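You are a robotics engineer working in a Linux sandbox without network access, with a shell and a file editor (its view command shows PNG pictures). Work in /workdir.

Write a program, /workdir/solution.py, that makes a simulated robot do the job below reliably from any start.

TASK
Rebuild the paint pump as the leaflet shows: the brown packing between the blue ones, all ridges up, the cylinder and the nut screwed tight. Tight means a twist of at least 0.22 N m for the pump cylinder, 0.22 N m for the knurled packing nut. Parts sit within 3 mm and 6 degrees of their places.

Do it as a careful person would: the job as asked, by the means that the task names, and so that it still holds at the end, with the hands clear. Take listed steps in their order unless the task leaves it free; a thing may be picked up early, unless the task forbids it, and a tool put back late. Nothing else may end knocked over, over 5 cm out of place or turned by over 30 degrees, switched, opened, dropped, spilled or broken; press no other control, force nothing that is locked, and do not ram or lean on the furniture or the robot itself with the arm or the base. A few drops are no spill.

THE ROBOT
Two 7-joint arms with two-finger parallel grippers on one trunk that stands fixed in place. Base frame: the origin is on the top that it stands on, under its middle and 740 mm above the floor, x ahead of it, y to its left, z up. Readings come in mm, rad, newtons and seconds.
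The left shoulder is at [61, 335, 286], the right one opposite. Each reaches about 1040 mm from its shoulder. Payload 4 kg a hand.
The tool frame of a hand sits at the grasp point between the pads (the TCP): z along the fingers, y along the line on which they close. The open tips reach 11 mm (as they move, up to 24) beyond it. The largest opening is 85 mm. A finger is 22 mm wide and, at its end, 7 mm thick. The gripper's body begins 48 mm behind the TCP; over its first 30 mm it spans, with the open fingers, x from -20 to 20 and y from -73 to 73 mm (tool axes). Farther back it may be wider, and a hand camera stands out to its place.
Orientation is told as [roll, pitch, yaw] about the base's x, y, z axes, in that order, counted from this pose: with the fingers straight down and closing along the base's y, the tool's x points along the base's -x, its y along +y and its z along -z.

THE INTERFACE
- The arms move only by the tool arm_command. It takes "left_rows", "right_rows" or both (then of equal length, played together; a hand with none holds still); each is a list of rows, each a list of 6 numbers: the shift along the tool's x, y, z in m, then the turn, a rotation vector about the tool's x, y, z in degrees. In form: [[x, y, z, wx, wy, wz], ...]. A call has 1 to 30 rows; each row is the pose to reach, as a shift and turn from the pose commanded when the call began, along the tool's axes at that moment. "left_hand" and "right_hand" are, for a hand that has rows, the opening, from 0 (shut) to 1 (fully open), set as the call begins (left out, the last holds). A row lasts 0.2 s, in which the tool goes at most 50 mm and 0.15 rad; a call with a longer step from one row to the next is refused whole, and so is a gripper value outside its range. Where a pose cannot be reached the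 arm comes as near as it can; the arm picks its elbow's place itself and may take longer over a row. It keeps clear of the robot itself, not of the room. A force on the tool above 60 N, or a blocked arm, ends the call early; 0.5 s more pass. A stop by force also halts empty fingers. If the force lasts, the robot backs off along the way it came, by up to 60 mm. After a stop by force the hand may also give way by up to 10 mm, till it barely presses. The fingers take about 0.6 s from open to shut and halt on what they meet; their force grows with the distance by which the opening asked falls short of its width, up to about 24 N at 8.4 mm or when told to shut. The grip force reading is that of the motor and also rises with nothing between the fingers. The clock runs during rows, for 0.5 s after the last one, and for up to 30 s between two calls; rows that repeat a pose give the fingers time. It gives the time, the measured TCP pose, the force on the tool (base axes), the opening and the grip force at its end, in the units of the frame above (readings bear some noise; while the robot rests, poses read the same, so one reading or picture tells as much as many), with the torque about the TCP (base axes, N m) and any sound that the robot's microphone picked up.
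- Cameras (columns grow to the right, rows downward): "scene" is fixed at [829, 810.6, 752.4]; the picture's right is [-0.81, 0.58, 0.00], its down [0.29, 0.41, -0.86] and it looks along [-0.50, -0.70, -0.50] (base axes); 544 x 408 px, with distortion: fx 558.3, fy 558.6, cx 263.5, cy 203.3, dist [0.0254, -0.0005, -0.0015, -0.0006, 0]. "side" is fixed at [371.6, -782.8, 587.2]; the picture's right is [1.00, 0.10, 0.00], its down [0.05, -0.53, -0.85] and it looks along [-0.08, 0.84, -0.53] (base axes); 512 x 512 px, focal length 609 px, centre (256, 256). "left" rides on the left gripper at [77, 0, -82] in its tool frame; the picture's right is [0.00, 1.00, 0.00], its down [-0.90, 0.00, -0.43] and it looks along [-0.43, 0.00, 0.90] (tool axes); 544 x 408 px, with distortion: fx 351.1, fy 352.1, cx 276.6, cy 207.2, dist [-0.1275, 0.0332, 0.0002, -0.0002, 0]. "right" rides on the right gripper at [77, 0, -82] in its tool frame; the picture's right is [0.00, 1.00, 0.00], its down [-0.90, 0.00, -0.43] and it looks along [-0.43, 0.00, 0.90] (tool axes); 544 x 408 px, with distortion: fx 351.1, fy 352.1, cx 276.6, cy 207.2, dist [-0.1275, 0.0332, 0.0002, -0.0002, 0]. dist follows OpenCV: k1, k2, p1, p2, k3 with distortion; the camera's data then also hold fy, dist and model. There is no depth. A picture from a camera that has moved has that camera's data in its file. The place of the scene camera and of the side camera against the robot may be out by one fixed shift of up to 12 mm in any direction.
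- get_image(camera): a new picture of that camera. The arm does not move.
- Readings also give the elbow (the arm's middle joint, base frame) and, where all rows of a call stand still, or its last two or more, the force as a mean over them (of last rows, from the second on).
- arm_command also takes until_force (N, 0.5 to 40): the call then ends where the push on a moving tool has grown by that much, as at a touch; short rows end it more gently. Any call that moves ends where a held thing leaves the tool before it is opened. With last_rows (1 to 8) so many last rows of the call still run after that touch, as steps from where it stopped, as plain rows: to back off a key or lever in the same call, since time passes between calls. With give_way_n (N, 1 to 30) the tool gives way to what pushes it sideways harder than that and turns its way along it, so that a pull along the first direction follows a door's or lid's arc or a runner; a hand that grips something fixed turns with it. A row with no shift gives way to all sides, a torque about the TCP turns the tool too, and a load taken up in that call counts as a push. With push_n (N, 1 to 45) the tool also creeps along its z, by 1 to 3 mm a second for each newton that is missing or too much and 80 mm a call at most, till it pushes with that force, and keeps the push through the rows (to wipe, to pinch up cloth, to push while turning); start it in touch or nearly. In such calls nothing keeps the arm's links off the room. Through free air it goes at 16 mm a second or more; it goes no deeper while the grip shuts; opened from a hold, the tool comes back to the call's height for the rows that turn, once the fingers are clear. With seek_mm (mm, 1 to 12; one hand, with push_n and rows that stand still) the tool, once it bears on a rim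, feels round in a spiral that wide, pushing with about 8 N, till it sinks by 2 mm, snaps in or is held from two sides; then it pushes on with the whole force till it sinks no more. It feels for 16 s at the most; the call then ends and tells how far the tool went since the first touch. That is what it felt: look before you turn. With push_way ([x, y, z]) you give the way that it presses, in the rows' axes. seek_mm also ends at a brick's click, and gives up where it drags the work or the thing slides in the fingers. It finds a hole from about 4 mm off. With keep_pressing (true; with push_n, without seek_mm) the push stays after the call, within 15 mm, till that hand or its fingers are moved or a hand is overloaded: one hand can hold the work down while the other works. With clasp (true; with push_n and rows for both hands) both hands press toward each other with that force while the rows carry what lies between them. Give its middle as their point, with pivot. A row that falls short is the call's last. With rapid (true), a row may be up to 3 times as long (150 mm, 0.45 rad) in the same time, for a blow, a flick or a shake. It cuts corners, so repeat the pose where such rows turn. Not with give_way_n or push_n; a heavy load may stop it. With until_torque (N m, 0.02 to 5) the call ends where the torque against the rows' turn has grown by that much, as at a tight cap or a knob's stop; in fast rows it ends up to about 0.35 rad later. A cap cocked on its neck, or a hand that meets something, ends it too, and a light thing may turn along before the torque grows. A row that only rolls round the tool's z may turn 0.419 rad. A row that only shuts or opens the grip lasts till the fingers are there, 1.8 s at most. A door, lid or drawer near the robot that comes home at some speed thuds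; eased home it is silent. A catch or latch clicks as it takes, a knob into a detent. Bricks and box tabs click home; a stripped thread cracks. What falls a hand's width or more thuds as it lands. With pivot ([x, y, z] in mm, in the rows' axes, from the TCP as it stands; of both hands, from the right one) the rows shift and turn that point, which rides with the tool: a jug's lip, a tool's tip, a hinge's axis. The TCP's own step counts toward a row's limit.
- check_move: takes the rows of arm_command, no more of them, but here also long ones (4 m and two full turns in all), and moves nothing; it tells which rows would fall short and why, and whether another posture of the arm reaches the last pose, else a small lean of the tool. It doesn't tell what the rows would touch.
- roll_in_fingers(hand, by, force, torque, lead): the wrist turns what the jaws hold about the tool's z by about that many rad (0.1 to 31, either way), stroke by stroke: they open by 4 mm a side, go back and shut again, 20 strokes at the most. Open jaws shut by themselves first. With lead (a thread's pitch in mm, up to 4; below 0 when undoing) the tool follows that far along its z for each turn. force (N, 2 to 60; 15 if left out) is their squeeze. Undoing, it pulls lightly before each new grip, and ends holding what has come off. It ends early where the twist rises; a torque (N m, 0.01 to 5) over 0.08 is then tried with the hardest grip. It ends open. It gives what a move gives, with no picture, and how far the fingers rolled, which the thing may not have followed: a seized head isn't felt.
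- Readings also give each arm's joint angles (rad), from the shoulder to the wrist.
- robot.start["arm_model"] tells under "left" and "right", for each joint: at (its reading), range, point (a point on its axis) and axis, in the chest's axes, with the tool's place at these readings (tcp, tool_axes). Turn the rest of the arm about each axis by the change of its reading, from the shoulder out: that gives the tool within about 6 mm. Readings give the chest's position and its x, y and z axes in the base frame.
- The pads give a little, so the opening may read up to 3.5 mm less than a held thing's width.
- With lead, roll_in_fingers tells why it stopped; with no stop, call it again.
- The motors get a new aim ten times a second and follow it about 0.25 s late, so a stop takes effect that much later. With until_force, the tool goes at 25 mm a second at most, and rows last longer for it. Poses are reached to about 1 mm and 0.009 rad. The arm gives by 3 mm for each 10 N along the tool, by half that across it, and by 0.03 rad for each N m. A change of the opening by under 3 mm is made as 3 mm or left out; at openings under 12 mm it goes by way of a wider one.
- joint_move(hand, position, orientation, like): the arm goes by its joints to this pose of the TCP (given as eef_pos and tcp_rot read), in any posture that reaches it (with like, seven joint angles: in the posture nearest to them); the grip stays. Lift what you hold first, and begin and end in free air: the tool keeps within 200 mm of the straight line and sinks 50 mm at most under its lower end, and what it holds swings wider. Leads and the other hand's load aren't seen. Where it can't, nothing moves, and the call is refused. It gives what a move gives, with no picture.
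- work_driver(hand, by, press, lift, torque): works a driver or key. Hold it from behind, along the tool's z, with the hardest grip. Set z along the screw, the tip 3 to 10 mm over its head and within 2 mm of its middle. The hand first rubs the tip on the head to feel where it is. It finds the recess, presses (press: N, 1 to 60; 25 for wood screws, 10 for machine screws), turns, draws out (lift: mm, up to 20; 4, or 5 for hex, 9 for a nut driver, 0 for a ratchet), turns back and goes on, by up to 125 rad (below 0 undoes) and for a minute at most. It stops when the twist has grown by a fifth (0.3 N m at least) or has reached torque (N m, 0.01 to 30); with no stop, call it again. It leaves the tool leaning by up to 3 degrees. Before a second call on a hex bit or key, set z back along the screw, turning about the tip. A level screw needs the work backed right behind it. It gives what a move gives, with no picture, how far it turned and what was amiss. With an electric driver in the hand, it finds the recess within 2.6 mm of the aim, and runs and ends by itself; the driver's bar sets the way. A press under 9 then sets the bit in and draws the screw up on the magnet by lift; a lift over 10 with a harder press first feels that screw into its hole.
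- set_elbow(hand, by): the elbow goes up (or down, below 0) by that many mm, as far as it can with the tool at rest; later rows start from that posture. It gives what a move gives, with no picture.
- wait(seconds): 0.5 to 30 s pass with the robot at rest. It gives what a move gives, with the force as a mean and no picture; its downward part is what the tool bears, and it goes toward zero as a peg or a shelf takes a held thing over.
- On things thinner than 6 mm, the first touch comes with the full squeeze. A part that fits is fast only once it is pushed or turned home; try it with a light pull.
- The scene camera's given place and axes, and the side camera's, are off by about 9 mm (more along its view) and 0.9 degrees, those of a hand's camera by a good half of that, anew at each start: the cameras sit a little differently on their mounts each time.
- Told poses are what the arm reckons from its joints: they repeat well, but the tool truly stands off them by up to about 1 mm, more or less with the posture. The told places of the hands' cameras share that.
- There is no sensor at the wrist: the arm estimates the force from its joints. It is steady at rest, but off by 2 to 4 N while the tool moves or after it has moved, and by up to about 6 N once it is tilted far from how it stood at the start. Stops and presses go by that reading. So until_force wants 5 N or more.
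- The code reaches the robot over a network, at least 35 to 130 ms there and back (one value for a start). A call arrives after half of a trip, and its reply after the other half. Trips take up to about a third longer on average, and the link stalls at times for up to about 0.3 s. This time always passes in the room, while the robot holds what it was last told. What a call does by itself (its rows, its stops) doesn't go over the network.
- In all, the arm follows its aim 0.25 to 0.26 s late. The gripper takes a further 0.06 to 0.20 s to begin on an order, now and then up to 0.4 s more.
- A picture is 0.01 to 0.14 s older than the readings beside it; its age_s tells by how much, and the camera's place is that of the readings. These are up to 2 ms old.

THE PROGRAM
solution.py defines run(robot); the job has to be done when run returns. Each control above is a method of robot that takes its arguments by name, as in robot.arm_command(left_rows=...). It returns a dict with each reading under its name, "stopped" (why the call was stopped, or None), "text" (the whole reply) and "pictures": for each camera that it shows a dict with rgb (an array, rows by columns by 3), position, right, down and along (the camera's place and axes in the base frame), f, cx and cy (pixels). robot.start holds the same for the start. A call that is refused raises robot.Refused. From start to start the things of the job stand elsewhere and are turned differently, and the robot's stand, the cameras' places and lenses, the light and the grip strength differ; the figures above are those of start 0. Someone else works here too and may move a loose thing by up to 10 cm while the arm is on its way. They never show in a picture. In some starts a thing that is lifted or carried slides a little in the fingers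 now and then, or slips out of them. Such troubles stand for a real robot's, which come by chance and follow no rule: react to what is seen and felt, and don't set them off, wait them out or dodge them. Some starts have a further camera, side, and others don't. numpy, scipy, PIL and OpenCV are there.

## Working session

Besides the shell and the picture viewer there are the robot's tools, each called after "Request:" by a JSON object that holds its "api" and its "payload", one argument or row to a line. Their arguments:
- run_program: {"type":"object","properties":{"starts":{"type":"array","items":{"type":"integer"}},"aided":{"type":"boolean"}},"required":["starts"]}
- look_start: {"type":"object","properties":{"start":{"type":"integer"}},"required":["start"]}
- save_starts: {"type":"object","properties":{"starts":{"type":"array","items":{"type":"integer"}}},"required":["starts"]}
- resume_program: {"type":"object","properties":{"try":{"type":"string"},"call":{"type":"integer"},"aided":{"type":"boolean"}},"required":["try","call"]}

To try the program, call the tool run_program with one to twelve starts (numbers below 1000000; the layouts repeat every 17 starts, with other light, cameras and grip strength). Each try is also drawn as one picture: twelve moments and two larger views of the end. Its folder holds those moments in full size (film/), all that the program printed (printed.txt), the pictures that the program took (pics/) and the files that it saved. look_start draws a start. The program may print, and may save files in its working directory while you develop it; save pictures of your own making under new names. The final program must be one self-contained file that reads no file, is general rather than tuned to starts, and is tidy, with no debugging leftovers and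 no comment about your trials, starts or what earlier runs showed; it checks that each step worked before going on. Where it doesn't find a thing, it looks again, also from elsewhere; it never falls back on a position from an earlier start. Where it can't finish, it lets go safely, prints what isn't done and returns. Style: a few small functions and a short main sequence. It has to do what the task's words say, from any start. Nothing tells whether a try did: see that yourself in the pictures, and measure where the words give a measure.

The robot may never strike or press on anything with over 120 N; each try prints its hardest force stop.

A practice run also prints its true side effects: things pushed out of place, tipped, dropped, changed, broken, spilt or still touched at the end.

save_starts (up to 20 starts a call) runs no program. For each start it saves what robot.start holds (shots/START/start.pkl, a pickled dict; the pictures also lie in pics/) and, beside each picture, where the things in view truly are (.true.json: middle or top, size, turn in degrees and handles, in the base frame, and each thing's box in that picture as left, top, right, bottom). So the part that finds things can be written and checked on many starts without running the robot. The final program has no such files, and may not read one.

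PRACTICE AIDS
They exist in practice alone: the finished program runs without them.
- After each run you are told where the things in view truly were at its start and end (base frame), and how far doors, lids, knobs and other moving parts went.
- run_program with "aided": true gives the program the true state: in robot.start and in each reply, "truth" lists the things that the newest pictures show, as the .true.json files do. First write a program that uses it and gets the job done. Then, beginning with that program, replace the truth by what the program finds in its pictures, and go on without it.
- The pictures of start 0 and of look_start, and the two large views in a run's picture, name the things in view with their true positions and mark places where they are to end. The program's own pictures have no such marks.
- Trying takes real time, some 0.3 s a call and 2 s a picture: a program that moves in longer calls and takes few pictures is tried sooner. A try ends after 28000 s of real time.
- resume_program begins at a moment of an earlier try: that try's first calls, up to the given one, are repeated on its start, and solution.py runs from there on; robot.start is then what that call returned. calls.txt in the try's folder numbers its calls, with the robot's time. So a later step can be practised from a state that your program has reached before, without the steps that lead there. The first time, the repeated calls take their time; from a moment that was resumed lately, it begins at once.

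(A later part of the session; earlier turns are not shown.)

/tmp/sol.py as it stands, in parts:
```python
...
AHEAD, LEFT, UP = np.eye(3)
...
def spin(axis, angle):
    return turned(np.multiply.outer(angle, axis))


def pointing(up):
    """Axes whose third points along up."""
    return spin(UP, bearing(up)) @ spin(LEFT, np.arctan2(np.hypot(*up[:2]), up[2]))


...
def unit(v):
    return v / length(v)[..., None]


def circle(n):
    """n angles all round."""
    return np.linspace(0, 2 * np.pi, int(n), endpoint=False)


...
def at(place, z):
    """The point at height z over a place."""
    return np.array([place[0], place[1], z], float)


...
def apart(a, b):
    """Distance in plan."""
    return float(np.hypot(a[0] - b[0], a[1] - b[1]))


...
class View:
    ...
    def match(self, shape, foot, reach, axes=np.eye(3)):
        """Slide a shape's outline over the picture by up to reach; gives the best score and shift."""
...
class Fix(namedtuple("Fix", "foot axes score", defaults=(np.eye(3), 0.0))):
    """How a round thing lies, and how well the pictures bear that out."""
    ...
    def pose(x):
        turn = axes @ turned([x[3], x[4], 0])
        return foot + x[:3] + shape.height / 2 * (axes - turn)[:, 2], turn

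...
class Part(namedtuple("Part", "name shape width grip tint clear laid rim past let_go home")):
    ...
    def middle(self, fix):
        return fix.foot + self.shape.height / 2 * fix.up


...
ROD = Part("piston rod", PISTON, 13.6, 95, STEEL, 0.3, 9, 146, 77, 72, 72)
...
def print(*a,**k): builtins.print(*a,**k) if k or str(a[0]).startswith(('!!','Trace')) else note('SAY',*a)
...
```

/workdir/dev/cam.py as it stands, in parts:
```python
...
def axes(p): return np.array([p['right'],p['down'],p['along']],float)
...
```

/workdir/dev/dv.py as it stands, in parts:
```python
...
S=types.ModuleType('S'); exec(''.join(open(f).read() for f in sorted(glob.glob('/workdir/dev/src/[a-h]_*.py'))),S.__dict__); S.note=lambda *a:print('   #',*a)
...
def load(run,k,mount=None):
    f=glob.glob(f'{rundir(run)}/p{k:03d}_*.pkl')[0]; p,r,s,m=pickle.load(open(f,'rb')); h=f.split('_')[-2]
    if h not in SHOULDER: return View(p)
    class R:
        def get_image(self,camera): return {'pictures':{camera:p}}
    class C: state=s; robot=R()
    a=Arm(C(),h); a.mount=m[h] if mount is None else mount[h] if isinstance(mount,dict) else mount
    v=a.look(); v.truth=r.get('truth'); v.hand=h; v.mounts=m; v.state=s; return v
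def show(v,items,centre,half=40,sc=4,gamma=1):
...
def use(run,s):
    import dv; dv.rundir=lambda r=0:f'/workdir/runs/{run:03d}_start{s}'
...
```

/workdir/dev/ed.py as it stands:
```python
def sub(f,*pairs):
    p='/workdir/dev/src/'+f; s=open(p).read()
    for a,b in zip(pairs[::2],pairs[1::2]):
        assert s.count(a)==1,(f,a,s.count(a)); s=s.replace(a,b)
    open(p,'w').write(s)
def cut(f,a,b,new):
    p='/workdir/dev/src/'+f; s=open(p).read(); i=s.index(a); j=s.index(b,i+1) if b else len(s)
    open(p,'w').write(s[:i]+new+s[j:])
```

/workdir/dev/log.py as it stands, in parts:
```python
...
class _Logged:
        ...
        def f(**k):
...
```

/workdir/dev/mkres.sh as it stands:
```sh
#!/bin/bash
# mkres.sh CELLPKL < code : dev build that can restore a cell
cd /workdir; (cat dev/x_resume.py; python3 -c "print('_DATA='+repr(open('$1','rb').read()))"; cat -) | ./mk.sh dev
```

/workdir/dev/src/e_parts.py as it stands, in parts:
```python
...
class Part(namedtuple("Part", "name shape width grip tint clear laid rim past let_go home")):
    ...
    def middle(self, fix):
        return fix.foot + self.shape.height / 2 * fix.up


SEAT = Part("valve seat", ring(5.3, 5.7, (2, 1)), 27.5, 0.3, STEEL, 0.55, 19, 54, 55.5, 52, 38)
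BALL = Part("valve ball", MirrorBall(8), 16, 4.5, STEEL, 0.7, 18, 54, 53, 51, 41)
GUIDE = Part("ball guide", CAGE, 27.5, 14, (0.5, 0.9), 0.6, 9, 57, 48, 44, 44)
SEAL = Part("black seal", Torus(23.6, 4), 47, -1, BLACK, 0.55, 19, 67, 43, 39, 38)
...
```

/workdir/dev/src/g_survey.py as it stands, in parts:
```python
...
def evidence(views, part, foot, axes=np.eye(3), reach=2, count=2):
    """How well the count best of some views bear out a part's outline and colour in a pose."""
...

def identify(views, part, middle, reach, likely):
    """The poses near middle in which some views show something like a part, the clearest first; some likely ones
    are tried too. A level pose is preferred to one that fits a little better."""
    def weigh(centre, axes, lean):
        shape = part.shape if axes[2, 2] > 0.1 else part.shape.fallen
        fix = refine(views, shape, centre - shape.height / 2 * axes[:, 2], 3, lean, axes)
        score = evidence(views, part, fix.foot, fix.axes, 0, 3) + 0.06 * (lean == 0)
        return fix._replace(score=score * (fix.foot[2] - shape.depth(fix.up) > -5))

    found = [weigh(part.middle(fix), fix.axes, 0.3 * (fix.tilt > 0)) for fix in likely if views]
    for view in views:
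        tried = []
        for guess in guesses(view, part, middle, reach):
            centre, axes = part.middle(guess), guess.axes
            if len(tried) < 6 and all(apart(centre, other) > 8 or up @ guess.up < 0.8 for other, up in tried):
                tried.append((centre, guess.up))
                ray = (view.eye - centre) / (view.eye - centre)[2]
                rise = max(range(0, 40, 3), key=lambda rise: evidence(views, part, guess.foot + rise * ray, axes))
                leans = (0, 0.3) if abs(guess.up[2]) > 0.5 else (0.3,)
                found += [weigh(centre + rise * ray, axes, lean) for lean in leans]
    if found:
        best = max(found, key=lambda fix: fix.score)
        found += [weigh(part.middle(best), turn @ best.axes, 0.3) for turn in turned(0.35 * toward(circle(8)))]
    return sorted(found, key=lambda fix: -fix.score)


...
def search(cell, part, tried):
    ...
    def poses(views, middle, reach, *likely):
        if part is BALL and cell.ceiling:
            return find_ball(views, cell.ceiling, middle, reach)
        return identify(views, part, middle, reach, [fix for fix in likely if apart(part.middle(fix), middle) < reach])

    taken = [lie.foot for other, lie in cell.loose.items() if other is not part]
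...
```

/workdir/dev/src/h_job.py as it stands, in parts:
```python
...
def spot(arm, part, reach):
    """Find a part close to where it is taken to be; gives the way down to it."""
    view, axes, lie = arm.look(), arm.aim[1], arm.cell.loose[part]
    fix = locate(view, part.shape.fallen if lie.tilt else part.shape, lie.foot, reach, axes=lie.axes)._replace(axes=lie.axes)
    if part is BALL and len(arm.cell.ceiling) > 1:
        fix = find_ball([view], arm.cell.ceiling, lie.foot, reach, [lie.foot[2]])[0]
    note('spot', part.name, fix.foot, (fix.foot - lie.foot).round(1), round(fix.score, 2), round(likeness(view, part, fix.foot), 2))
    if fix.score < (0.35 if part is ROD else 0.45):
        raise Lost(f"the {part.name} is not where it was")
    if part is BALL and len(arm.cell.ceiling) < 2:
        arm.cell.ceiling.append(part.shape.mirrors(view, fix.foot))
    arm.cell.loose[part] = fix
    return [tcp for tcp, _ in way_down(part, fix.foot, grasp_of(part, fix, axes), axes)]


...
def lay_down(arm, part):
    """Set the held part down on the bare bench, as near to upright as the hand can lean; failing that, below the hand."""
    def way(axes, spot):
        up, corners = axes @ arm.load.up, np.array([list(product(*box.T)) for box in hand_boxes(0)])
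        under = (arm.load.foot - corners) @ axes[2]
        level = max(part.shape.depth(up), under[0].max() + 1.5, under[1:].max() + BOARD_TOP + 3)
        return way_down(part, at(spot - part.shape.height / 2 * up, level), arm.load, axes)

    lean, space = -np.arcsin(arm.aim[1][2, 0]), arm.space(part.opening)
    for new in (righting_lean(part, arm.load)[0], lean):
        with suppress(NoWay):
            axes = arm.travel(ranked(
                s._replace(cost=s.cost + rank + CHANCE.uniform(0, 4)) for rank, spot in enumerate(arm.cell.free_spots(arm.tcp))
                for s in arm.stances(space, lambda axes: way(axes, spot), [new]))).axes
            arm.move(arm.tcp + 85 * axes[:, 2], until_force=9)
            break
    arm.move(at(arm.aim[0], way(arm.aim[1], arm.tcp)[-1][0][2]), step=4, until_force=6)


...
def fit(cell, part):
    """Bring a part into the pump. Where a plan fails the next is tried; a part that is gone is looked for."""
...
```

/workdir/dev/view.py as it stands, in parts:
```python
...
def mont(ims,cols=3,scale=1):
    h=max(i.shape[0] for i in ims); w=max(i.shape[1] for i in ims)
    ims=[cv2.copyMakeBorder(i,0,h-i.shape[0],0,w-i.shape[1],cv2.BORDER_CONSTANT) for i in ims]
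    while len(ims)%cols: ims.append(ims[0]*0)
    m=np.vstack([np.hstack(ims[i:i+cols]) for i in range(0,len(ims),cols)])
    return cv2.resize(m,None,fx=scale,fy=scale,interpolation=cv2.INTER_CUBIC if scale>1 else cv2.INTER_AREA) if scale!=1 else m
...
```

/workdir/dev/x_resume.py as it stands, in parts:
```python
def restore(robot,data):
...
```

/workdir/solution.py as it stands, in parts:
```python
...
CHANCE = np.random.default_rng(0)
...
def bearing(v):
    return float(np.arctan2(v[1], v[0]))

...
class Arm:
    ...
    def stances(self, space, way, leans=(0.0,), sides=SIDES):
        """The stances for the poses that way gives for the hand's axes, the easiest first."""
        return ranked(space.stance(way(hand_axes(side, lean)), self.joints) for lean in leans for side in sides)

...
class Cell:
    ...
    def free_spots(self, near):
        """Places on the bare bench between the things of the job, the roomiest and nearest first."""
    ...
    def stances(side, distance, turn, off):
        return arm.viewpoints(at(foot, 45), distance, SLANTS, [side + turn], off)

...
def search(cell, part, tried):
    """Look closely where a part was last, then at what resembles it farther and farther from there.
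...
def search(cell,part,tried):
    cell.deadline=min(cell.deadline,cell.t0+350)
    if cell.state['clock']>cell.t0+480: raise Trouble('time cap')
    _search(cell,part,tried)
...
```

View /tmp/m.png

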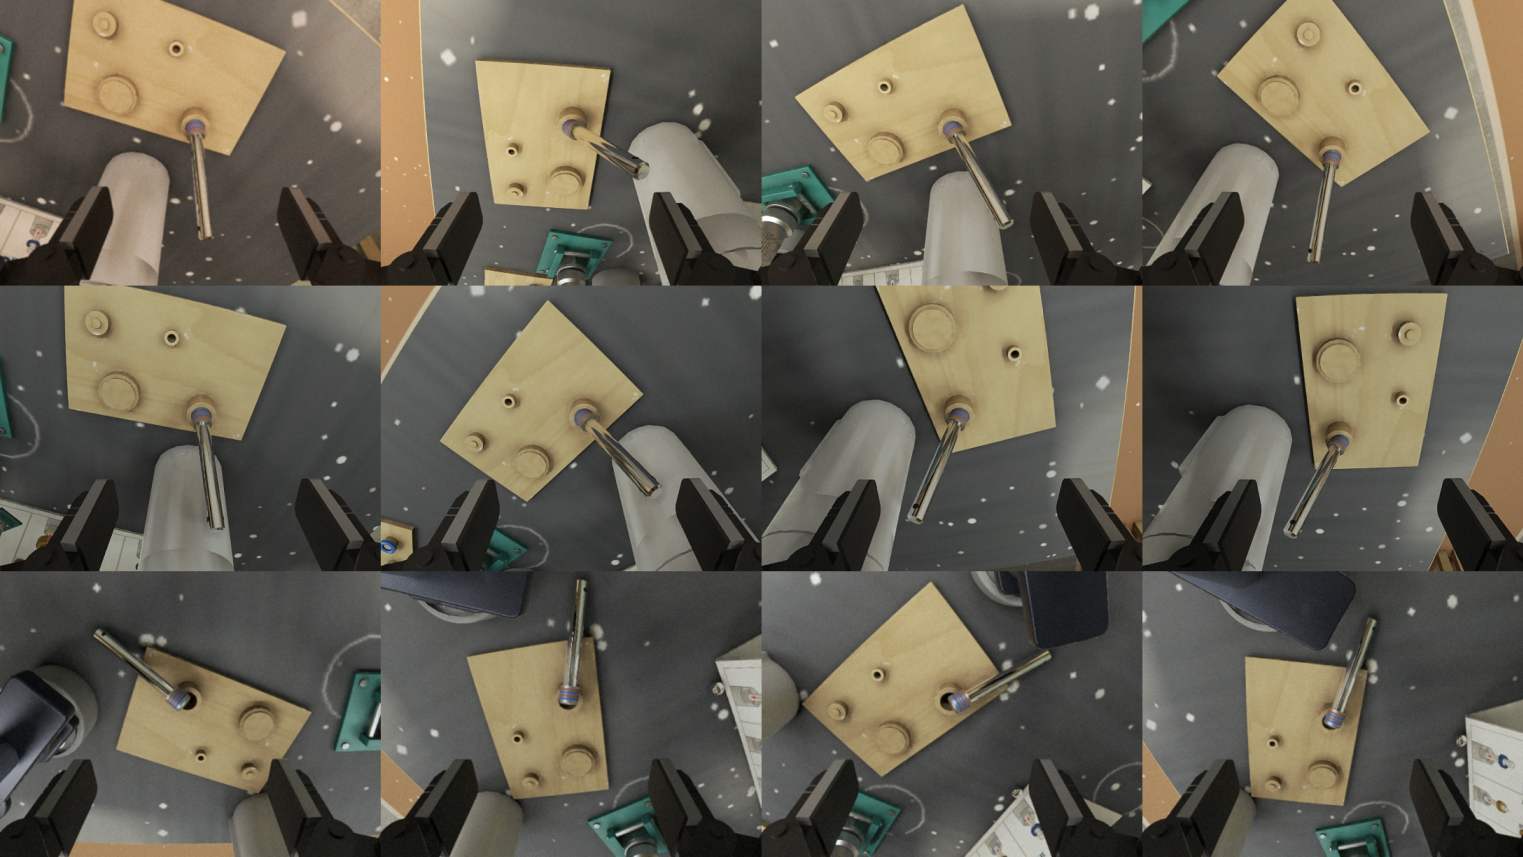

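```bash
cd /workdir && sed -n '/^def circles/,/^def sightings/p' dev/src/g_survey.py; cat > /tmp/tp.py <<'E'
import sys; sys.path.insert(0,'dev')
from dv import *
import time
def propped(views, part, socket):
    for view, foot in product(views, [at(socket, z) for z in (22, 30, 38)]):
        sight = pointing(unit(view.eye - foot))
        side = max(sight @ spin(UP, circle(100)), key=lambda axes: evidence([view], part, foot, axes @ spin(LEFT, 0.7), 2))
        yield Fix(foot, max(side @ spin(LEFT, np.arange(0, 2.4, 0.04)), key=lambda axes: evidence(views, part, foot, axes, 2)))
for s,n,k,sock,true in ((78,51,4,(187,-351),(168,-368,77)),(80,70,3,(166,-319),(145,-330,78)),(79,100,3,(124,-105),(115,-44,24))):
    use(47,s); vs=[load(47,n+1+i) for i in range(k)]
    t=time.time(); L=list(propped(vs,ROD,sock)); t1=time.time()
    print(s,true,[(ROD.middle(f).round().tolist(),round(float(evidence(vs,ROD,f.foot,f.axes,2)),2)) for f in L])
    F=identify(vs,ROD,at(sock,61),30,L)
    print([(ROD.middle(f).round(1).tolist(),float(f.tilt),round(float(f.score),2)) for f in F[:4]],t1-t,time.time()-t1)
E
python3 /tmp/tp.py
```

```text
def circles(view, shape, level, middle, reach, count=10):
    """The places near middle where a picture shows a circle like the top of a shape whose foot is at level."""
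    radius, height = shape.edges[0]
    points = grid(at(middle, level + height), reach + radius, 1.2)
    pixels = view.project(points).astype(np.float32)
    plan = cv2.remap(view.smooth, pixels[..., 0], pixels[..., 1], cv2.INTER_LINEAR)
    slope = cv2.Sobel(plan, -1, 1, 0, scale=0.125) + 1j * cv2.Sobel(plan, -1, 0, 1, scale=0.125)
    turn = (slope ** 2).sum(axis=2) / ((np.abs(slope) ** 2).sum(axis=2) + 16) * view.shows(pixels)
    n = int(radius / 1.2) + 3
    offset = 1.2 * (np.arange(-n, n + 1) + 1j * np.arange(-n, n + 1)[:, None])
    kernel = np.exp(2j * np.angle(offset) - (np.abs(offset) - radius) ** 2)
    score = cv2.filter2D(turn.real.copy(), -1, kernel.real) + cv2.filter2D(turn.imag.copy(), -1, kernel.imag)
    return [at(points[peak], level) for peak in peaks(score, 0.15 * np.abs(kernel).sum())[:count]]


def likeness(view, part, foot, axes=np.eye(3)):
    """How well the colour round a part's top agrees with its own, from 0 to 1. Glare pales it."""
    radius, height = part.shape.edges[0]
    top = foot + (height - 1.5 * length(axes[2, :2])) * axes[:, 2]
    colours, inside = (np.log(view.colours(top + r * toward(circle(32)) @ axes.T)) for r in (radius - 2.5, radius - 7))
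    if part.tint is BLACK:
        return float(((inside - colours).mean(axis=1) > 0.35).sum() / max((~np.isnan(colours[:, 0])).sum(), 12))
    tints, tint = -np.diff(colours[~np.isnan(colours[:, 0])]), np.array(part.tint)
    nearest = np.clip(tints @ tint / (tint @ tint), 0.25 if part.tint == GOLD else 0.6, 1.5)[:, None] * tint
    return float(np.exp(-(length(tints - nearest) / 0.2) ** 2).sum() / max(len(tints), 12))


def evidence(views, part, foot, axes=np.eye(3), reach=2, count=2):
    """How well the count best of some views bear out a part's outline and colour in a pose."""
    def score(view):
        outline = view.match(part.shape if axes[2, 2] > 0.8 else part.shape.fallen, foot, reach, axes)[0]
        if part is SEAT:  # seen edge on, it looks like any grey strip
            outline = min(outline, 0.45 + 1.2 * abs(unit(view.eye - foot) @ axes[:, 2]))
        return outline if part is ROD else outline * min(0.3 + 0.9 * likeness(view, part, foot, axes), 1)

    scores = [score(view) for view in views if view.shows(view.project(foot + part.shape.height * axes[:, 2]))]
    return np.mean(sorted(scores + [0.3] * (len(scores) < count) + [0, 0])[-count:])


def sightings(views, part, vise):
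78 (168, -368, 77) [([154.0, -370.0, 69.0], 0.52), ([136.0, -385.0, 29.0], 0.47), ([157.0, -320.0, -5.0], 0.35), ([155.0, -370.0, 70.0], 0.53), ([190.0, -373.0, 87.0], 0.34), ([137.0, -325.0, 14.0], 0.38), ([165.0, -368.0, 76.0], 0.5), ([129.0, -364.0, 43.0], 0.44), ([215.0, -336.0, 90.0], 0.35), ([155.0, -372.0, 70.0], 0.48), ([148.0, -383.0, 64.0], 0.57), ([144.0, -392.0, 24.0], 0.47)]
[([166.1, -368.8, 77.0], 0.47, 0.52), ([166.4, -366.8, 77.2], 0.72, 0.44), ([156.1, -372.7, 69.4], 0.72, 0.41), ([166.1, -368.4, 75.9], 0.68, 0.4)] 15.476078987121582 14.618255376815796
80 (145, -330, 78) [([141.0, -331.0, 76.0], 0.48), ([125.0, -340.0, 70.0], 0.45), ([197.0, -309.0, 90.0], 0.28), ([143.0, -332.0, 77.0], 0.54), ([131.0, -330.0, 79.0], 0.46), ([134.0, -348.0, 81.0], 0.41), ([142.0, -331.0, 77.0], 0.55), ([136.0, -342.0, 78.0], 0.49), ([136.0, -343.0, 85.0], 0.43)]
[([141.9, -333.4, 74.1], 0.68, 0.38), ([142.1, -332.0, 76.2], 0.42, 0.36), ([142.1, -332.0, 76.3], 0.42, 0.36), ([141.6, -332.0, 73.6], 0.72, 0.35)] 9.078672647476196 9.617068767547607
79 (115, -44, 24) [([116.0, -46.0, 7.0], 0.5), ([117.0, -45.0, 19.0], 0.53), ([115.0, -47.0, 22.0], 0.57), ([112.0, -45.0, 17.0], 0.5), ([112.0, -46.0, 19.0], 0.54), ([112.0, -47.0, 24.0], 0.5), ([115.0, -46.0, 12.0], 0.51), ([115.0, -46.0, 19.0], 0.53), ([117.0, -46.0, 23.0], 0.55)]
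[([114.4, -44.7, 23.8], 1.87, 0.56), ([114.6, -45.1, 22.7], 1.84, 0.52), ([114.7, -45.9, 20.5], 1.78, 0.5), ([115.1, -45.0, 22.5], 1.79, 0.49)] 11.367943286895752 9.621696710586548
```

```bash
cd /workdir && cat > /tmp/tp.py <<'E'
import sys; sys.path.insert(0,'dev')
from dv import *
import dv,time
src=open('dev/src/g_survey.py').read()
src=src.replace("part.shape if axes[2, 2] > 0.8 else part.shape.fallen","part.shape if axes[2, 2] > 0.99 else part.shape.fallen").replace("part.shape if axes[2, 2] > 0.1 else part.shape.fallen","part.shape if axes[2, 2] > 0.99 else part.shape.fallen")
exec(src,S.__dict__); evidence,identify=S.evidence,S.identify
def propped(views, part, socket):
    for view, foot in product(views, [at(socket, z) for z in (22, 35)]):
        sight = pointing(unit(view.eye - foot))
        side = max(sight @ spin(UP, circle(100)), key=lambda axes: evidence([view], part, foot, axes @ spin(LEFT, 0.7), 2))
        yield Fix(foot, max(side @ spin(LEFT, np.arange(0, 2.4, 0.04)), key=lambda axes: evidence(views, part, foot, axes, 2)))
ims=[]
for s,n,k,sock,true in ((78,51,4,(187,-351),(168,-368,77)),(80,70,3,(166,-319),(145,-330,78)),(79,100,3,(124,-105),(115,-44,24))):
    use(47,s); vs=[load(47,n+1+i) for i in range(k)]
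    t=time.time(); L=list(propped(vs,ROD,sock)); t1=time.time()
    print(s,true,[(ROD.middle(f).round().tolist(),round(float(evidence(vs,ROD,f.foot,f.axes,2)),2)) for f in L])
    F=identify(vs,ROD,at(sock,61),30,L)
    print([(ROD.middle(f).round(1).tolist(),f.foot.round().tolist(),float(f.tilt),round(float(f.score),2)) for f in F[:3]],t1-t,time.time()-t1)
    ims+=[show(v,[(ROD.shape.fallen,F[0])],ROD.middle(F[0]),110,2) for v in vs[:3]]
cv2.imwrite('/tmp/m.png',mont(ims,3,0.9))
E
python3 /tmp/tp.py
```

```text
78 (168, -368, 77) [([161.0, -370.0, 74.0], 0.6), ([175.0, -361.0, 94.0], 0.46), ([164.0, -370.0, 75.0], 0.64), ([163.0, -371.0, 87.0], 0.45), ([162.0, -372.0, 73.0], 0.64), ([161.0, -372.0, 86.0], 0.48), ([161.0, -370.0, 74.0], 0.61), ([144.0, -392.0, 21.0], 0.51)]
[([163.5, -369.7, 75.0], [189.0, -348.0, 24.0], 0.57, 0.56), ([163.4, -369.8, 75.0], [189.0, -348.0, 24.0], 0.58, 0.55), ([163.5, -369.7, 75.0], [189.0, -348.0, 24.0], 0.58, 0.55)] 13.824573993682861 15.569376230239868
80 (145, -330, 78) [([143.0, -330.0, 77.0], 0.61), ([145.0, -332.0, 91.0], 0.51), ([143.0, -332.0, 77.0], 0.68), ([142.0, -332.0, 89.0], 0.52), ([142.0, -331.0, 77.0], 0.7), ([142.0, -332.0, 89.0], 0.52)]
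[([144.6, -329.9, 78.3], [167.0, -318.0, 23.0], 0.44, 0.67), ([144.6, -329.9, 78.3], [167.0, -318.0, 23.0], 0.44, 0.67), ([144.6, -329.9, 78.3], [167.0, -318.0, 23.0], 0.44, 0.67)] 8.08797311782837 9.245452880859375
79 (115, -44, 24) [([116.0, -46.0, 7.0], 0.5), ([116.0, -47.0, 20.0], 0.55), ([112.0, -45.0, 17.0], 0.5), ([112.0, -47.0, 21.0], 0.52), ([115.0, -46.0, 12.0], 0.51), ([112.0, -47.0, 21.0], 0.53)]
[([114.6, -45.5, 21.8], [123.0, -104.0, 36.0], 1.81, 0.52), ([115.2, -45.1, 22.3], [126.0, -103.0, 36.0], 1.8, 0.5), ([114.4, -46.4, 12.1], [123.0, -106.0, 18.0], 1.67, 0.45)] 8.432283163070679 8.838276624679565
```

View /tmp/m.png

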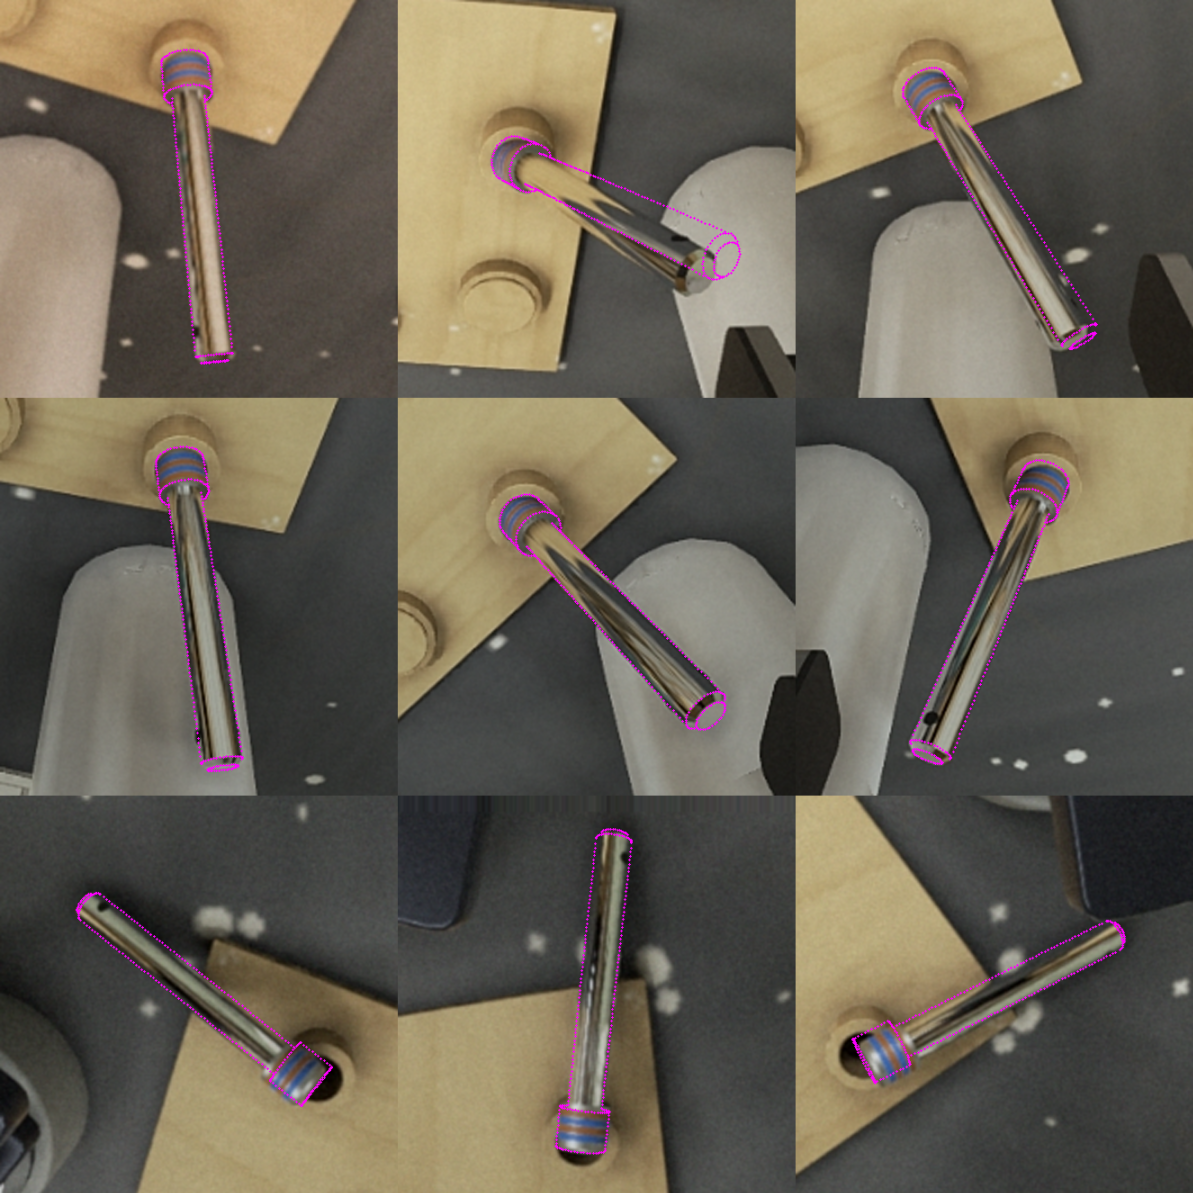

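```bash
cd /workdir && python3 - <<'E'
import sys; sys.path.insert(0,'dev')
from ed import sub
sub('e_parts.py','''        return fix.foot + self.shape.height / 2 * fix.up
''','''        return fix.foot + self.shape.height / 2 * fix.up

    def looks(self, axes):
        """Its shape, with the edges that show in a pose."""
        return self.shape if axes[2, 2] > (0.99 if self is ROD else 0.8) else self.shape.fallen
''')
sub('g_survey.py','view.match(part.shape if axes[2, 2] > 0.8 else part.shape.fallen, foot, reach, axes)','view.match(part.looks(axes), foot, reach, axes)',
'''        shape = part.shape if axes[2, 2] > 0.1 else part.shape.fallen
''','''        shape = part.looks(axes)
''',
'''def identify(views''','''def propped(views, socket):
    """Poses of the rod with its foot caught at its socket: each view tells a plane that it lies in, all tell the rest."""
    for view, foot in product(views, (at(socket, 23), at(socket, 36))):
        planes = pointing(unit(view.eye - foot)) @ spin(UP, circle(100))
        plane = max(planes, key=lambda axes: evidence([view], ROD, foot, axes @ spin(LEFT, 0.7)))
        yield Fix(foot, max(plane @ spin(LEFT, np.arange(0, 2.4, 0.04)), key=lambda axes: evidence(views, ROD, foot, axes, 2, 3)))


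def identify(views''',
'''        return identify(views, part, middle, reach, [fix for fix in likely if apart(part.middle(fix), middle) < reach])
''','''        likely = [fix for fix in likely if apart(part.middle(fix), middle) < reach]
        if part is ROD and apart(cell.laid[ROD], middle) < 100:
            likely += propped(views, cell.laid[ROD])
        return identify(views, part, middle, reach, likely)
''')
sub('h_job.py','part.shape.fallen if lie.tilt else part.shape, lie.foot','part.looks(lie.axes), lie.foot')
E
awk '/# found piston/{f=1} f' runs/047_start77/log.txt | grep -v picture | cut -c1-150 | head -62; grep -n "DROP piston" -A4 runs/047_start80/log.txt | cut -c1-120; ls runs/047_start80/cell*; grep -c . runs/047_start80/calls.txt; grep -n -E "6(1[0-9])\." runs/047_start80/calls.txt | cut -c1-100
```

```text
   # found piston rod [294.89 -10.97   9.08] [ 0.46  0.88 -0.04]
 234   871  540.5 arm_c l [291.2, 172.1, 320.2] [-0.0, 0.0, 2.54] w 26.3 0.0 F [-0.2, 1.1, 0.5] q [-1.1, -0.3, -1.2, 1.9, -0.3, 1.4, 0.5]
   # SAY Trying another way: the left arm finds no clear way.
 235   909  555.2 arm_c l [291.2, 172.1, 320.2] [-0.0, 0.0, 2.54] w 26.3 0.0 F [-0.3, 1.1, 0.5] q [-1.1, -0.3, -1.2, 1.9, -0.3, 1.4, 0.5]
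   # SAY Trying another way: the left arm finds no clear way.
 236   948  569.1 arm_c l [291.2, 172.1, 320.2] [-0.0, 0.0, 2.54] w 26.3 0.1 F [-0.2, 1.0, 0.6] q [-1.1, -0.3, -1.2, 1.9, -0.3, 1.4, 0.5]
   # SAY Trying another way: the left arm finds no clear way.
 237   981  582.4 arm_c l [291.2, 172.1, 320.2] [-0.0, 0.0, 2.54] w 26.3 0.0 F [-0.2, 1.0, 0.6] q [-1.1, -0.3, -1.2, 1.9, -0.3, 1.4, 0.5]
   # SAY Trying another way: the left arm finds no clear way.
 238  1009  596.0 arm_c l [291.2, 172.1, 320.2] [-0.0, 0.0, 2.54] w 26.3 0.0 F [-0.2, 1.1, 0.5] q [-1.1, -0.3, -1.2, 1.9, -0.3, 1.4, 0.5]
   # SAY Trying another way: the left arm finds no clear way.
 239  1012  598.0 arm_c r [325.5, -5.5, 141.2] [-0.0, 0.0, 2.88] w 26.9 0.0 F [-0.3, 0.7, 0.2] q [0.5, 0.5, -0.6, 1.8, 0.4, 0.9, -1.5]
 240  1017  601.4 joint r [281.3, -24.5, 156.8] [0.0, 0.25, -2.36] w 26.9 0.0 F [0.6, 0.7, -1.5] q [0.5, 0.3, -0.5, 2.2, 0.4, 0.5, -0.6]
   # spot piston rod [265.1  -65.98  11.45] [-1.5 -1.   0. ] 0.5 0.64
 242  1021  602.9 arm_c r [295.0, -10.8, 74.3] [0.0, 0.25, -2.36] w 26.9 0.1 F [-0.5, 1.4, 0.8] q [0.8, 0.5, -0.2, 2.2, 0.7, 0.2, -0.9]
   # spot piston rod [267.97 -65.55  11.45] [2.9 0.4 0. ] 0.46 0.0
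 244  1026  605.8 arm_c r [297.6, -10.6, 26.9] [0.0, 0.25, -2.36] w 26.9 0.0 F [-1.3, 0.6, 0.3] q [1.0, 0.6, 0.0, 2.3, 0.8, 0.0, -1.0]
 245  1028  607.4 arm_c r [297.6, -10.6, 27.1] [0.0, 0.25, -2.36] w 13.7 41.7 F [-1.7, -0.6, 0.8] q [1.0, 0.6, 0.0, 2.3, 0.8, 0.0, -1.0]
 246  1033  609.5 arm_c r [297.9, -10.1, 74.8] [0.0, 0.25, -2.36] w 13.7 41.8 F [-0.8, 0.7, -2.6] q [0.8, 0.5, -0.2, 2.2, 0.7, 0.2, -0.9]
 247  1037  610.9 arm_c r [282.9, -25.4, 156.8] [0.0, 0.25, -2.36] w 13.7 42.0 F [-0.3, -0.1, -2.8] q [0.5, 0.3, -0.5, 2.2, 0.4, 0.5, -0.6]
 248  1043  613.6 joint r [172.1, 49.3, 156.6] [-0.0, 0.29, -1.57] w 13.7 40.8 F [-0.1, -0.5, -1.6] q [0.6, 0.4, -0.8, 2.2, 0.4, 0.5, -0.1]
 249  1053  617.8 arm_c r [172.0, 73.7, 75.2] [-0.0, 0.29, -1.57] w 13.7 41.4 F [-1.0, 0.2, -1.6] q [0.9, 0.5, -0.4, 2.2, 0.7, 0.2, -0.3]
 250  1060  620.9 arm_c r [172.4, 74.4, 28.9] [-0.0, 0.29, -1.57] w 13.7 41.5 F [-1.4, 0.9, 1.6] q [1.1, 0.6, -0.2, 2.2, 0.7, 0.0, -0.4]
 251  1063  622.3 arm_c r [172.3, 74.0, 27.9] [-0.0, 0.29, -1.57] w 22.7 0.1 F [-1.2, 0.0, 1.4] q [1.1, 0.6, -0.2, 2.2, 0.7, 0.0, -0.4]
 252  1065  624.0 arm_c r [172.1, 49.0, 109.4] [0.0, 0.29, -1.57] w 22.7 0.1 F [-0.8, 0.1, -0.9] q [0.7, 0.5, -0.6, 2.2, 0.6, 0.3, -0.2]
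 253  1067  625.9 arm_c r [172.0, 49.1, 109.2] [0.0, 0.29, -1.57] w 85.1 0.2 F [-0.9, 0.1, -0.8] q [0.7, 0.5, -0.6, 2.2, 0.6, 0.3, -0.2]
 254  1071  628.7 joint r [159.8, 98.2, 140.6] [0.0, 0.0, -1.05] w 85.1 0.0 F [-1.6, -0.1, 0.1] q [1.0, 0.6, -0.6, 1.8, 0.4, 0.9, 0.4]
 256  1077  632.5 joint r [147.8, 76.3, 140.8] [0.0, -0.0, 0.0] w 85.1 0.1 F [-0.6, 1.0, -1.3] q [0.9, 0.5, -0.6, 1.8, 0.4, 0.9, 1.4]
 258  1093  643.1 joint r [168.5, 21.3, 111.5] [0.12, -0.11, 2.78] w 85.1 0.1 F [-0.5, -0.1, -0.1] q [1.0, 0.5, -0.3, 1.9, 0.0, 0.8, -1.6]
 259  1095  644.0 joint r [210.6, 54.6, 135.7] [0.0, -0.15, 2.62] w 85.1 0.0 F [-0.5, -0.2, 0.4] q [0.9, 0.5, -0.3, 1.9, -0.0, 0.8, -1.6]
   # close piston rod [172.  76.  -0.] 0.0 3 [172.14  71.61   7.42] 1.6 0.57 0.57
 261  1117  654.0 arm_c r [210.6, 54.5, 135.7] [0.0, -0.15, 2.62] w 85.1 0.1 F [-0.7, -0.6, 0.2] q [0.9, 0.5, -0.3, 1.9, -0.0, 0.8, -1.6]
 262  1120  655.6 joint r [228.6, -41.6, 189.2] [0.0, -0.16, 2.36] w 85.1 0.2 F [0.1, 2.6, -0.2] q [0.9, 0.2, -0.0, 2.1, -0.2, 0.9, -1.6]
 264  1131  663.3 joint r [122.5, 6.9, 194.8] [-0.05, -0.06, -1.31] w 85.1 0.1 F [-1.0, -0.2, 0.5] q [1.3, 0.3, -0.1, 1.9, -0.0, 1.0, 0.4]
 265  1132  664.4 joint r [159.2, 66.1, 198.1] [-0.0, -0.0, -1.31] w 85.1 0.1 F [-2.1, -1.1, 1.2] q [1.3, 0.4, 0.0, 1.8, 0.0, 1.0, 0.5]
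 267  1137  668.0 joint r [121.8, 29.1, 198.8] [0.0, 0.0, -0.26] w 85.1 0.0 F [1.4, 1.4, 0.4] q [1.4, 0.3, -0.0, 1.9, 0.0, 0.9, 1.5]
   # wide piston rod [172.  15.  10.] [([172.0, 73.0, 7.0], 0.58)] 16
   # found piston rod [172.14  71.61   8.8 ] [ 0.    1.   -0.03]
 269  1211  704.5 joint r [304.8, -495.1, 212.0] [-0.39, 0.18, -2.49] w 85.1 0.0 F [-0.4, 2.2, 0.2] q [-0.9, 0.4, -0.1, 1.8, -0.2, 1.3, 1.6]
 270  1215  707.7 joint r [-49.2, -798.1, 320.3] [-0.0, 0.0, 2.64] w 85.1 0.1 F [-1.0, 0.3, -0.4] q [-1.8, 0.4, 0.0, 1.3, -0.0, 1.4, 1.3]
 271  1216  708.8 arm_c l [291.2, 172.1, 320.2] [-0.0, 0.0, 2.54] w 26.3 0.1 F [-0.3, 1.1, 0.6] q [-1.1, -0.3, -1.2, 1.9, -0.3, 1.4, 0.5]
 272  1218  711.3 joint l [171.2, 71.5, 156.8] [-0.0, 0.0, 1.57] w 26.3 0.1 F [-1.1, 0.3, -0.2] q [-1.0, -0.4, -1.8, 2.2, -0.5, 0.9, 1.1]
   # spot piston rod [171.16  13.05  10.42] [-0.9  2.4 -0. ] 0.55 0.9
 274  1221  712.8 arm_c l [171.3, 75.0, 72.0] [-0.0, 0.0, 1.57] w 26.3 0.0 F [-0.9, 1.7, 0.9] q [-1.3, -0.6, -2.2, 2.4, -0.9, 0.6, 1.4]
   # spot piston rod [173.49  12.92  10.42] [ 2.3 -0.1 -0. ] 0.51 0.92
 276  1226  715.7 arm_c l [173.2, 74.4, 25.3] [-0.0, 0.0, 1.57] w 26.3 0.1 F [0.7, 0.5, 0.2] q [-1.5, -0.7, -2.4, 2.4, -1.1, 0.5, 1.7]
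 277  1227  716.6 arm_c l [173.7, 73.4, 24.2] [-0.0, 0.0, 1.57] w 26.3 0.1 F [-1.0, 0.9, 1.0] q [-1.5, -0.7, -2.4, 2.4, -1.1, 0.5, 1.7]
 278  1230  718.2 arm_c l [173.8, 73.4, 24.2] [-0.0, 0.0, 1.57] w 13.7 41.6 F [-0.1, 0.4, 1.7] q [-1.5, -0.7, -2.4, 2.4, -1.1, 0.5, 1.7]
 279  1234  720.3 arm_c l [173.5, 73.7, 72.0] [-0.0, 0.0, 1.57] w 13.7 41.4 F [-0.7, 1.0, -1.0] q [-1.3, -0.6, -2.2, 2.3, -0.8, 0.6, 1.4]
 280  1237  721.7 arm_c l [173.5, 74.2, 156.8] [-0.0, -0.0, 1.57] w 13.7 41.9 F [0.2, 1.2, -1.8] q [-1.1, -0.4, -1.9, 2.2, -0.5, 0.9, 1.1]
 281  1243  724.5 joint l [165.2, 74.7, 158.0] [0.0, -0.02, 2.09] w 13.7 41.2 F [0.2, 0.4, -1.9] q [-1.0, -0.4, -1.9, 2.2, -0.5, 0.9, 0.5]
 282  1253  728.6 arm_c l [164.2, 76.7, 72.9] [0.0, -0.03, 2.1] w 13.7 42.1 F [0.4, -0.2, -0.3] q [-1.3, -0.6, -2.1, 2.3, -0.8, 0.7, 0.9]
 283  1260  731.8 arm_c l [163.7, 76.5, 25.9] [0.0, -0.03, 2.1] w 13.7 41.8 F [-0.7, 0.4, -1.3] q [-1.4, -0.7, -2.3, 2.4, -1.1, 0.6, 1.1]
 284  1262  733.1 arm_c l [163.7, 76.4, 25.9] [0.0, -0.03, 2.1] w 22.4 0.1 F [-0.5, 0.2, 1.3] q [-1.4, -0.7, -2.3, 2.4, -1.1, 0.6, 1.1]
 285  1265  734.9 arm_c l [165.3, 75.0, 110.8] [0.0, -0.03, 2.1] w 22.4 0.0 F [0.0, 0.5, -0.2] q [-1.2, -0.5, -2.0, 2.3, -0.7, 0.8, 0.7]
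 286  1268  737.0 arm_c l [165.4, 75.0, 110.6] [0.0, -0.03, 2.1] w 85.1 0.1 F [0.0, 0.5, -0.2] q [-1.2, -0.5, -2.0, 2.3, -0.7, 0.8, 0.7]
 287  1270  738.3 joint l [169.7, 53.2, 140.9] [0.0, 0.0, 1.83] w 85.1 0.0 F [-0.7, -0.8, -0.7] q [-1.2, -0.4, -2.0, 2.2, -0.5, 0.8, 0.8]
 289  1274  740.6 joint l [132.4, 45.7, 135.3] [-0.0, -0.15, 0.78] w 85.1 0.0 F [0.0, 0.5, -0.4] q [-1.1, -0.4, -2.3, 2.2, -0.2, 0.8, 1.3]
 291  1281  745.6 joint l [205.5, 66.0, 135.6] [0.0, -0.15, 2.88] w 85.1 0.1 F [-1.6, 0.4, 0.2] q [-1.6, -0.4, -2.3, 2.1, -0.5, 0.9, -0.1]
   # close piston rod [163.  77.  -0.] 0.0 3 [162.36  74.43  10.04] 1.59 0.62 0.62
 293  1301  755.1 arm_c l [205.5, 66.0, 135.7] [0.0, -0.15, 2.88] w 85.1 0.1 F [-1.7, 0.4, 0.1] q [-1.6, -0.4, -2.3, 2.1, -0.5, 0.9, -0.1]
 294  1304  756.9 joint l [271.0, 3.8, 188.7] [0.0, -0.15, 2.88] w 85.1 0.1 F [-0.6, -1.1, 0.0] q [-1.7, -0.5, -2.2, 1.8, -0.5, 1.2, -0.1]
359:   # DROP piston rod [ 169. -317.   67.] [0. 0. 4.] 613.6
360- 277  1071  614.8 arm_c l [169.9, -316.3, 201.7] [0.0, -0.36, -2.62] w 20.8 0.0 F [-0.1, 0.7, -1.1] q [1.2, 0.9, 0.0
361- 278  1073  615.9 arm_c l [169.9, -316.4, 201.6] [0.0, -0.36, -2.62] w 20.8 0.1 F [-0.1, 0.7, -1.2] q [1.2, 0.9, 0.0
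362- 279  1076  617.6 arm_c l [195.6, -301.7, 281.8] [0.0, -0.36, -2.62] w 20.8 0.0 F [0.3, 2.1, -1.7] q [1.2, 0.8, 0.0,
363-   # SAY Looking again: dropped on purpose.
runs/047_start80/cell_00_36.pkl
runs/047_start80/cell_01_55.pkl
runs/047_start80/cell_02_103.pkl
runs/047_start80/cell_03_122.pkl
runs/047_start80/cell_04_141.pkl
runs/047_start80/cell_05_266.pkl
372
274:274 611.0 s arm_command
275:275 612.3 s arm_command
276:276 613.6 s arm_command
277:277 614.8 s arm_command
278:278 615.9 s arm_command
279:279 617.6 s arm_command
280:280 619.6 s arm_command
```

```bash
cd /workdir && python3 - <<'E'
import sys; sys.path.insert(0,'dev')
from ed import sub
sub('h_job.py','''    lean, space = -np.arcsin(arm.aim[1][2, 0]), arm.space(part.opening)
''','''    def awkward(up, spot):
        """Whether it would lie on its side where the hand can't come at it from its top end."""
        return abs(up[2]) < 0.5 and not arm.stances(space, lambda axes: [(spot + 25 * UP, axes)], [0.5], [bearing(up)])

    lean, space = -np.arcsin(arm.aim[1][2, 0]), arm.space(part.opening)
''','''                s._replace(cost=s.cost + rank + CHANCE.uniform(0, 4)) for rank, spot in enumerate(arm.cell.free_spots(arm.tcp))
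''','''                s._replace(cost=s.cost + rank + CHANCE.uniform(0, 4) + 20 * awkward(s.axes @ arm.load.up, spot))
                for rank, spot in enumerate(arm.cell.free_spots(arm.tcp))
''')
E
grep -n -A4 "def hand_axes" dev/src/c_arm.py; cat dev/x_resume.py
cat > /tmp/res1.py <<'E'
def run(robot):
    cell=restore(robot,_DATA)
    cell.busy=cell.arms['left']
    cell.loose[ROD]=Fix(at((170,-316),0))
    cell.deadline=cell.state['clock']+300
    search(cell,ROD,[])
    fit(cell,ROD)
E
dev/mkres.sh runs/047_start80/cell_05_266.pkl < /tmp/res1.py; python3 -c "import ast;ast.parse(open('solution.py').read())"
```

```text
21:def hand_axes(side, lean=0.0):
22-    """Fingers down, the camera toward the bearing side, the hand's top leaning that way by lean."""
23-    return spin(UP, side - np.pi) @ spin(LEFT, -lean) @ DOWN
24-
25-

def restore(robot,data):
    import pickle
    d=pickle.loads(data); cell=Cell(robot); N={p.name:p for p in PARTS}
    cell.vise,cell.back,cell.leaflet,cell.top=d['vise'],d['back'],d['leaflet'],d['top']
    cell.laid={N[k]:v for k,v in d['laid'].items()}; cell.loose={N[k]:Fix(*v) for k,v in d['loose'].items()}
    cell.busy=cell.arms[d['busy']]
    for h,(m,p) in d['arms'].items(): cell.arms[h].mount,cell.arms[h].pump=m,p
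    return cell
```

Request:
{"api": "resume_program", "payload": {
  "try": "047_start80",
  "call": 279
}}

```text
start 80: the program ran to its end; ended at 737 s after 51 calls; force stops 0; side effects: none; picture: runs/048_start80/film.png
truly, at the start (base frame, mm): valve seat middle [232.0, -202.0, 22.0], turned 92.0 degrees; valve ball middle [235.0, -272.0, 26.0], turned 92.0 degrees; ball guide middle [237.0, -342.0, 21.0], turned 92.0 degrees; black seal middle [165.0, -229.0, 21.0], turned 92.0 degrees; piston rod middle [166.0, -319.0, 70.0], turned 92.0 degrees; green gland middle [235.0, 213.0, 22.0], turned 117.0 degrees; blue packing middle [231.0, 66.0, 21.0], turned 117.0 degrees; brown packing middle [264.0, 155.0, 21.0], turned 117.0 degrees; blue packing middle [202.0, 124.0, 21.0], turned 117.0 degrees; brass gland middle [172.0, 182.0, 23.0], turned 117.0 degrees; pump cylinder middle [-2.0, -120.0, 52.0], turned 97.0 degrees; knurled packing nut middle [62.0, 95.0, 13.0], turned 116.0 degrees; packing board middle [233.0, 139.0, 11.0], turned 117.0 degrees; valve parts board middle [200.0, -273.0, 15.0], turned 92.0 degrees
truly, at the end (base frame, mm): valve seat middle [115.0, -20.0, 41.0], turned 89.0 degrees; valve ball middle [115.0, -20.0, 49.0], turned -57.0 degrees; ball guide middle [115.0, -20.0, 56.0], turned 62.0 degrees; black seal middle [115.0, -20.0, 40.0], turned 122.0 degrees; piston rod middle [115.0, -21.0, 133.0], turned -86.0 degrees; green gland middle [235.0, 213.0, 22.0], turned 117.0 degrees; blue packing middle [231.0, 66.0, 21.0], turned 117.0 degrees; brown packing middle [264.0, 155.0, 21.0], turned 117.0 degrees; blue packing middle [202.0, 124.0, 21.0], turned 117.0 degrees; brass gland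 middle [172.0, 182.0, 23.0], turned 117.0 degrees; pump cylinder middle [115.0, -20.0, 94.0], turned -150.0 degrees; knurled packing nut middle [62.0, 95.0, 13.0], turned 116.0 degrees; packing board middle [233.0, 139.0, 11.0], turned 117.0 degrees; leaflet middle [-189.0, -128.0, 133.0], turned 84.0 degrees; valve parts board middle [202.0, -279.0, 15.0], turned 91.0 degrees
```

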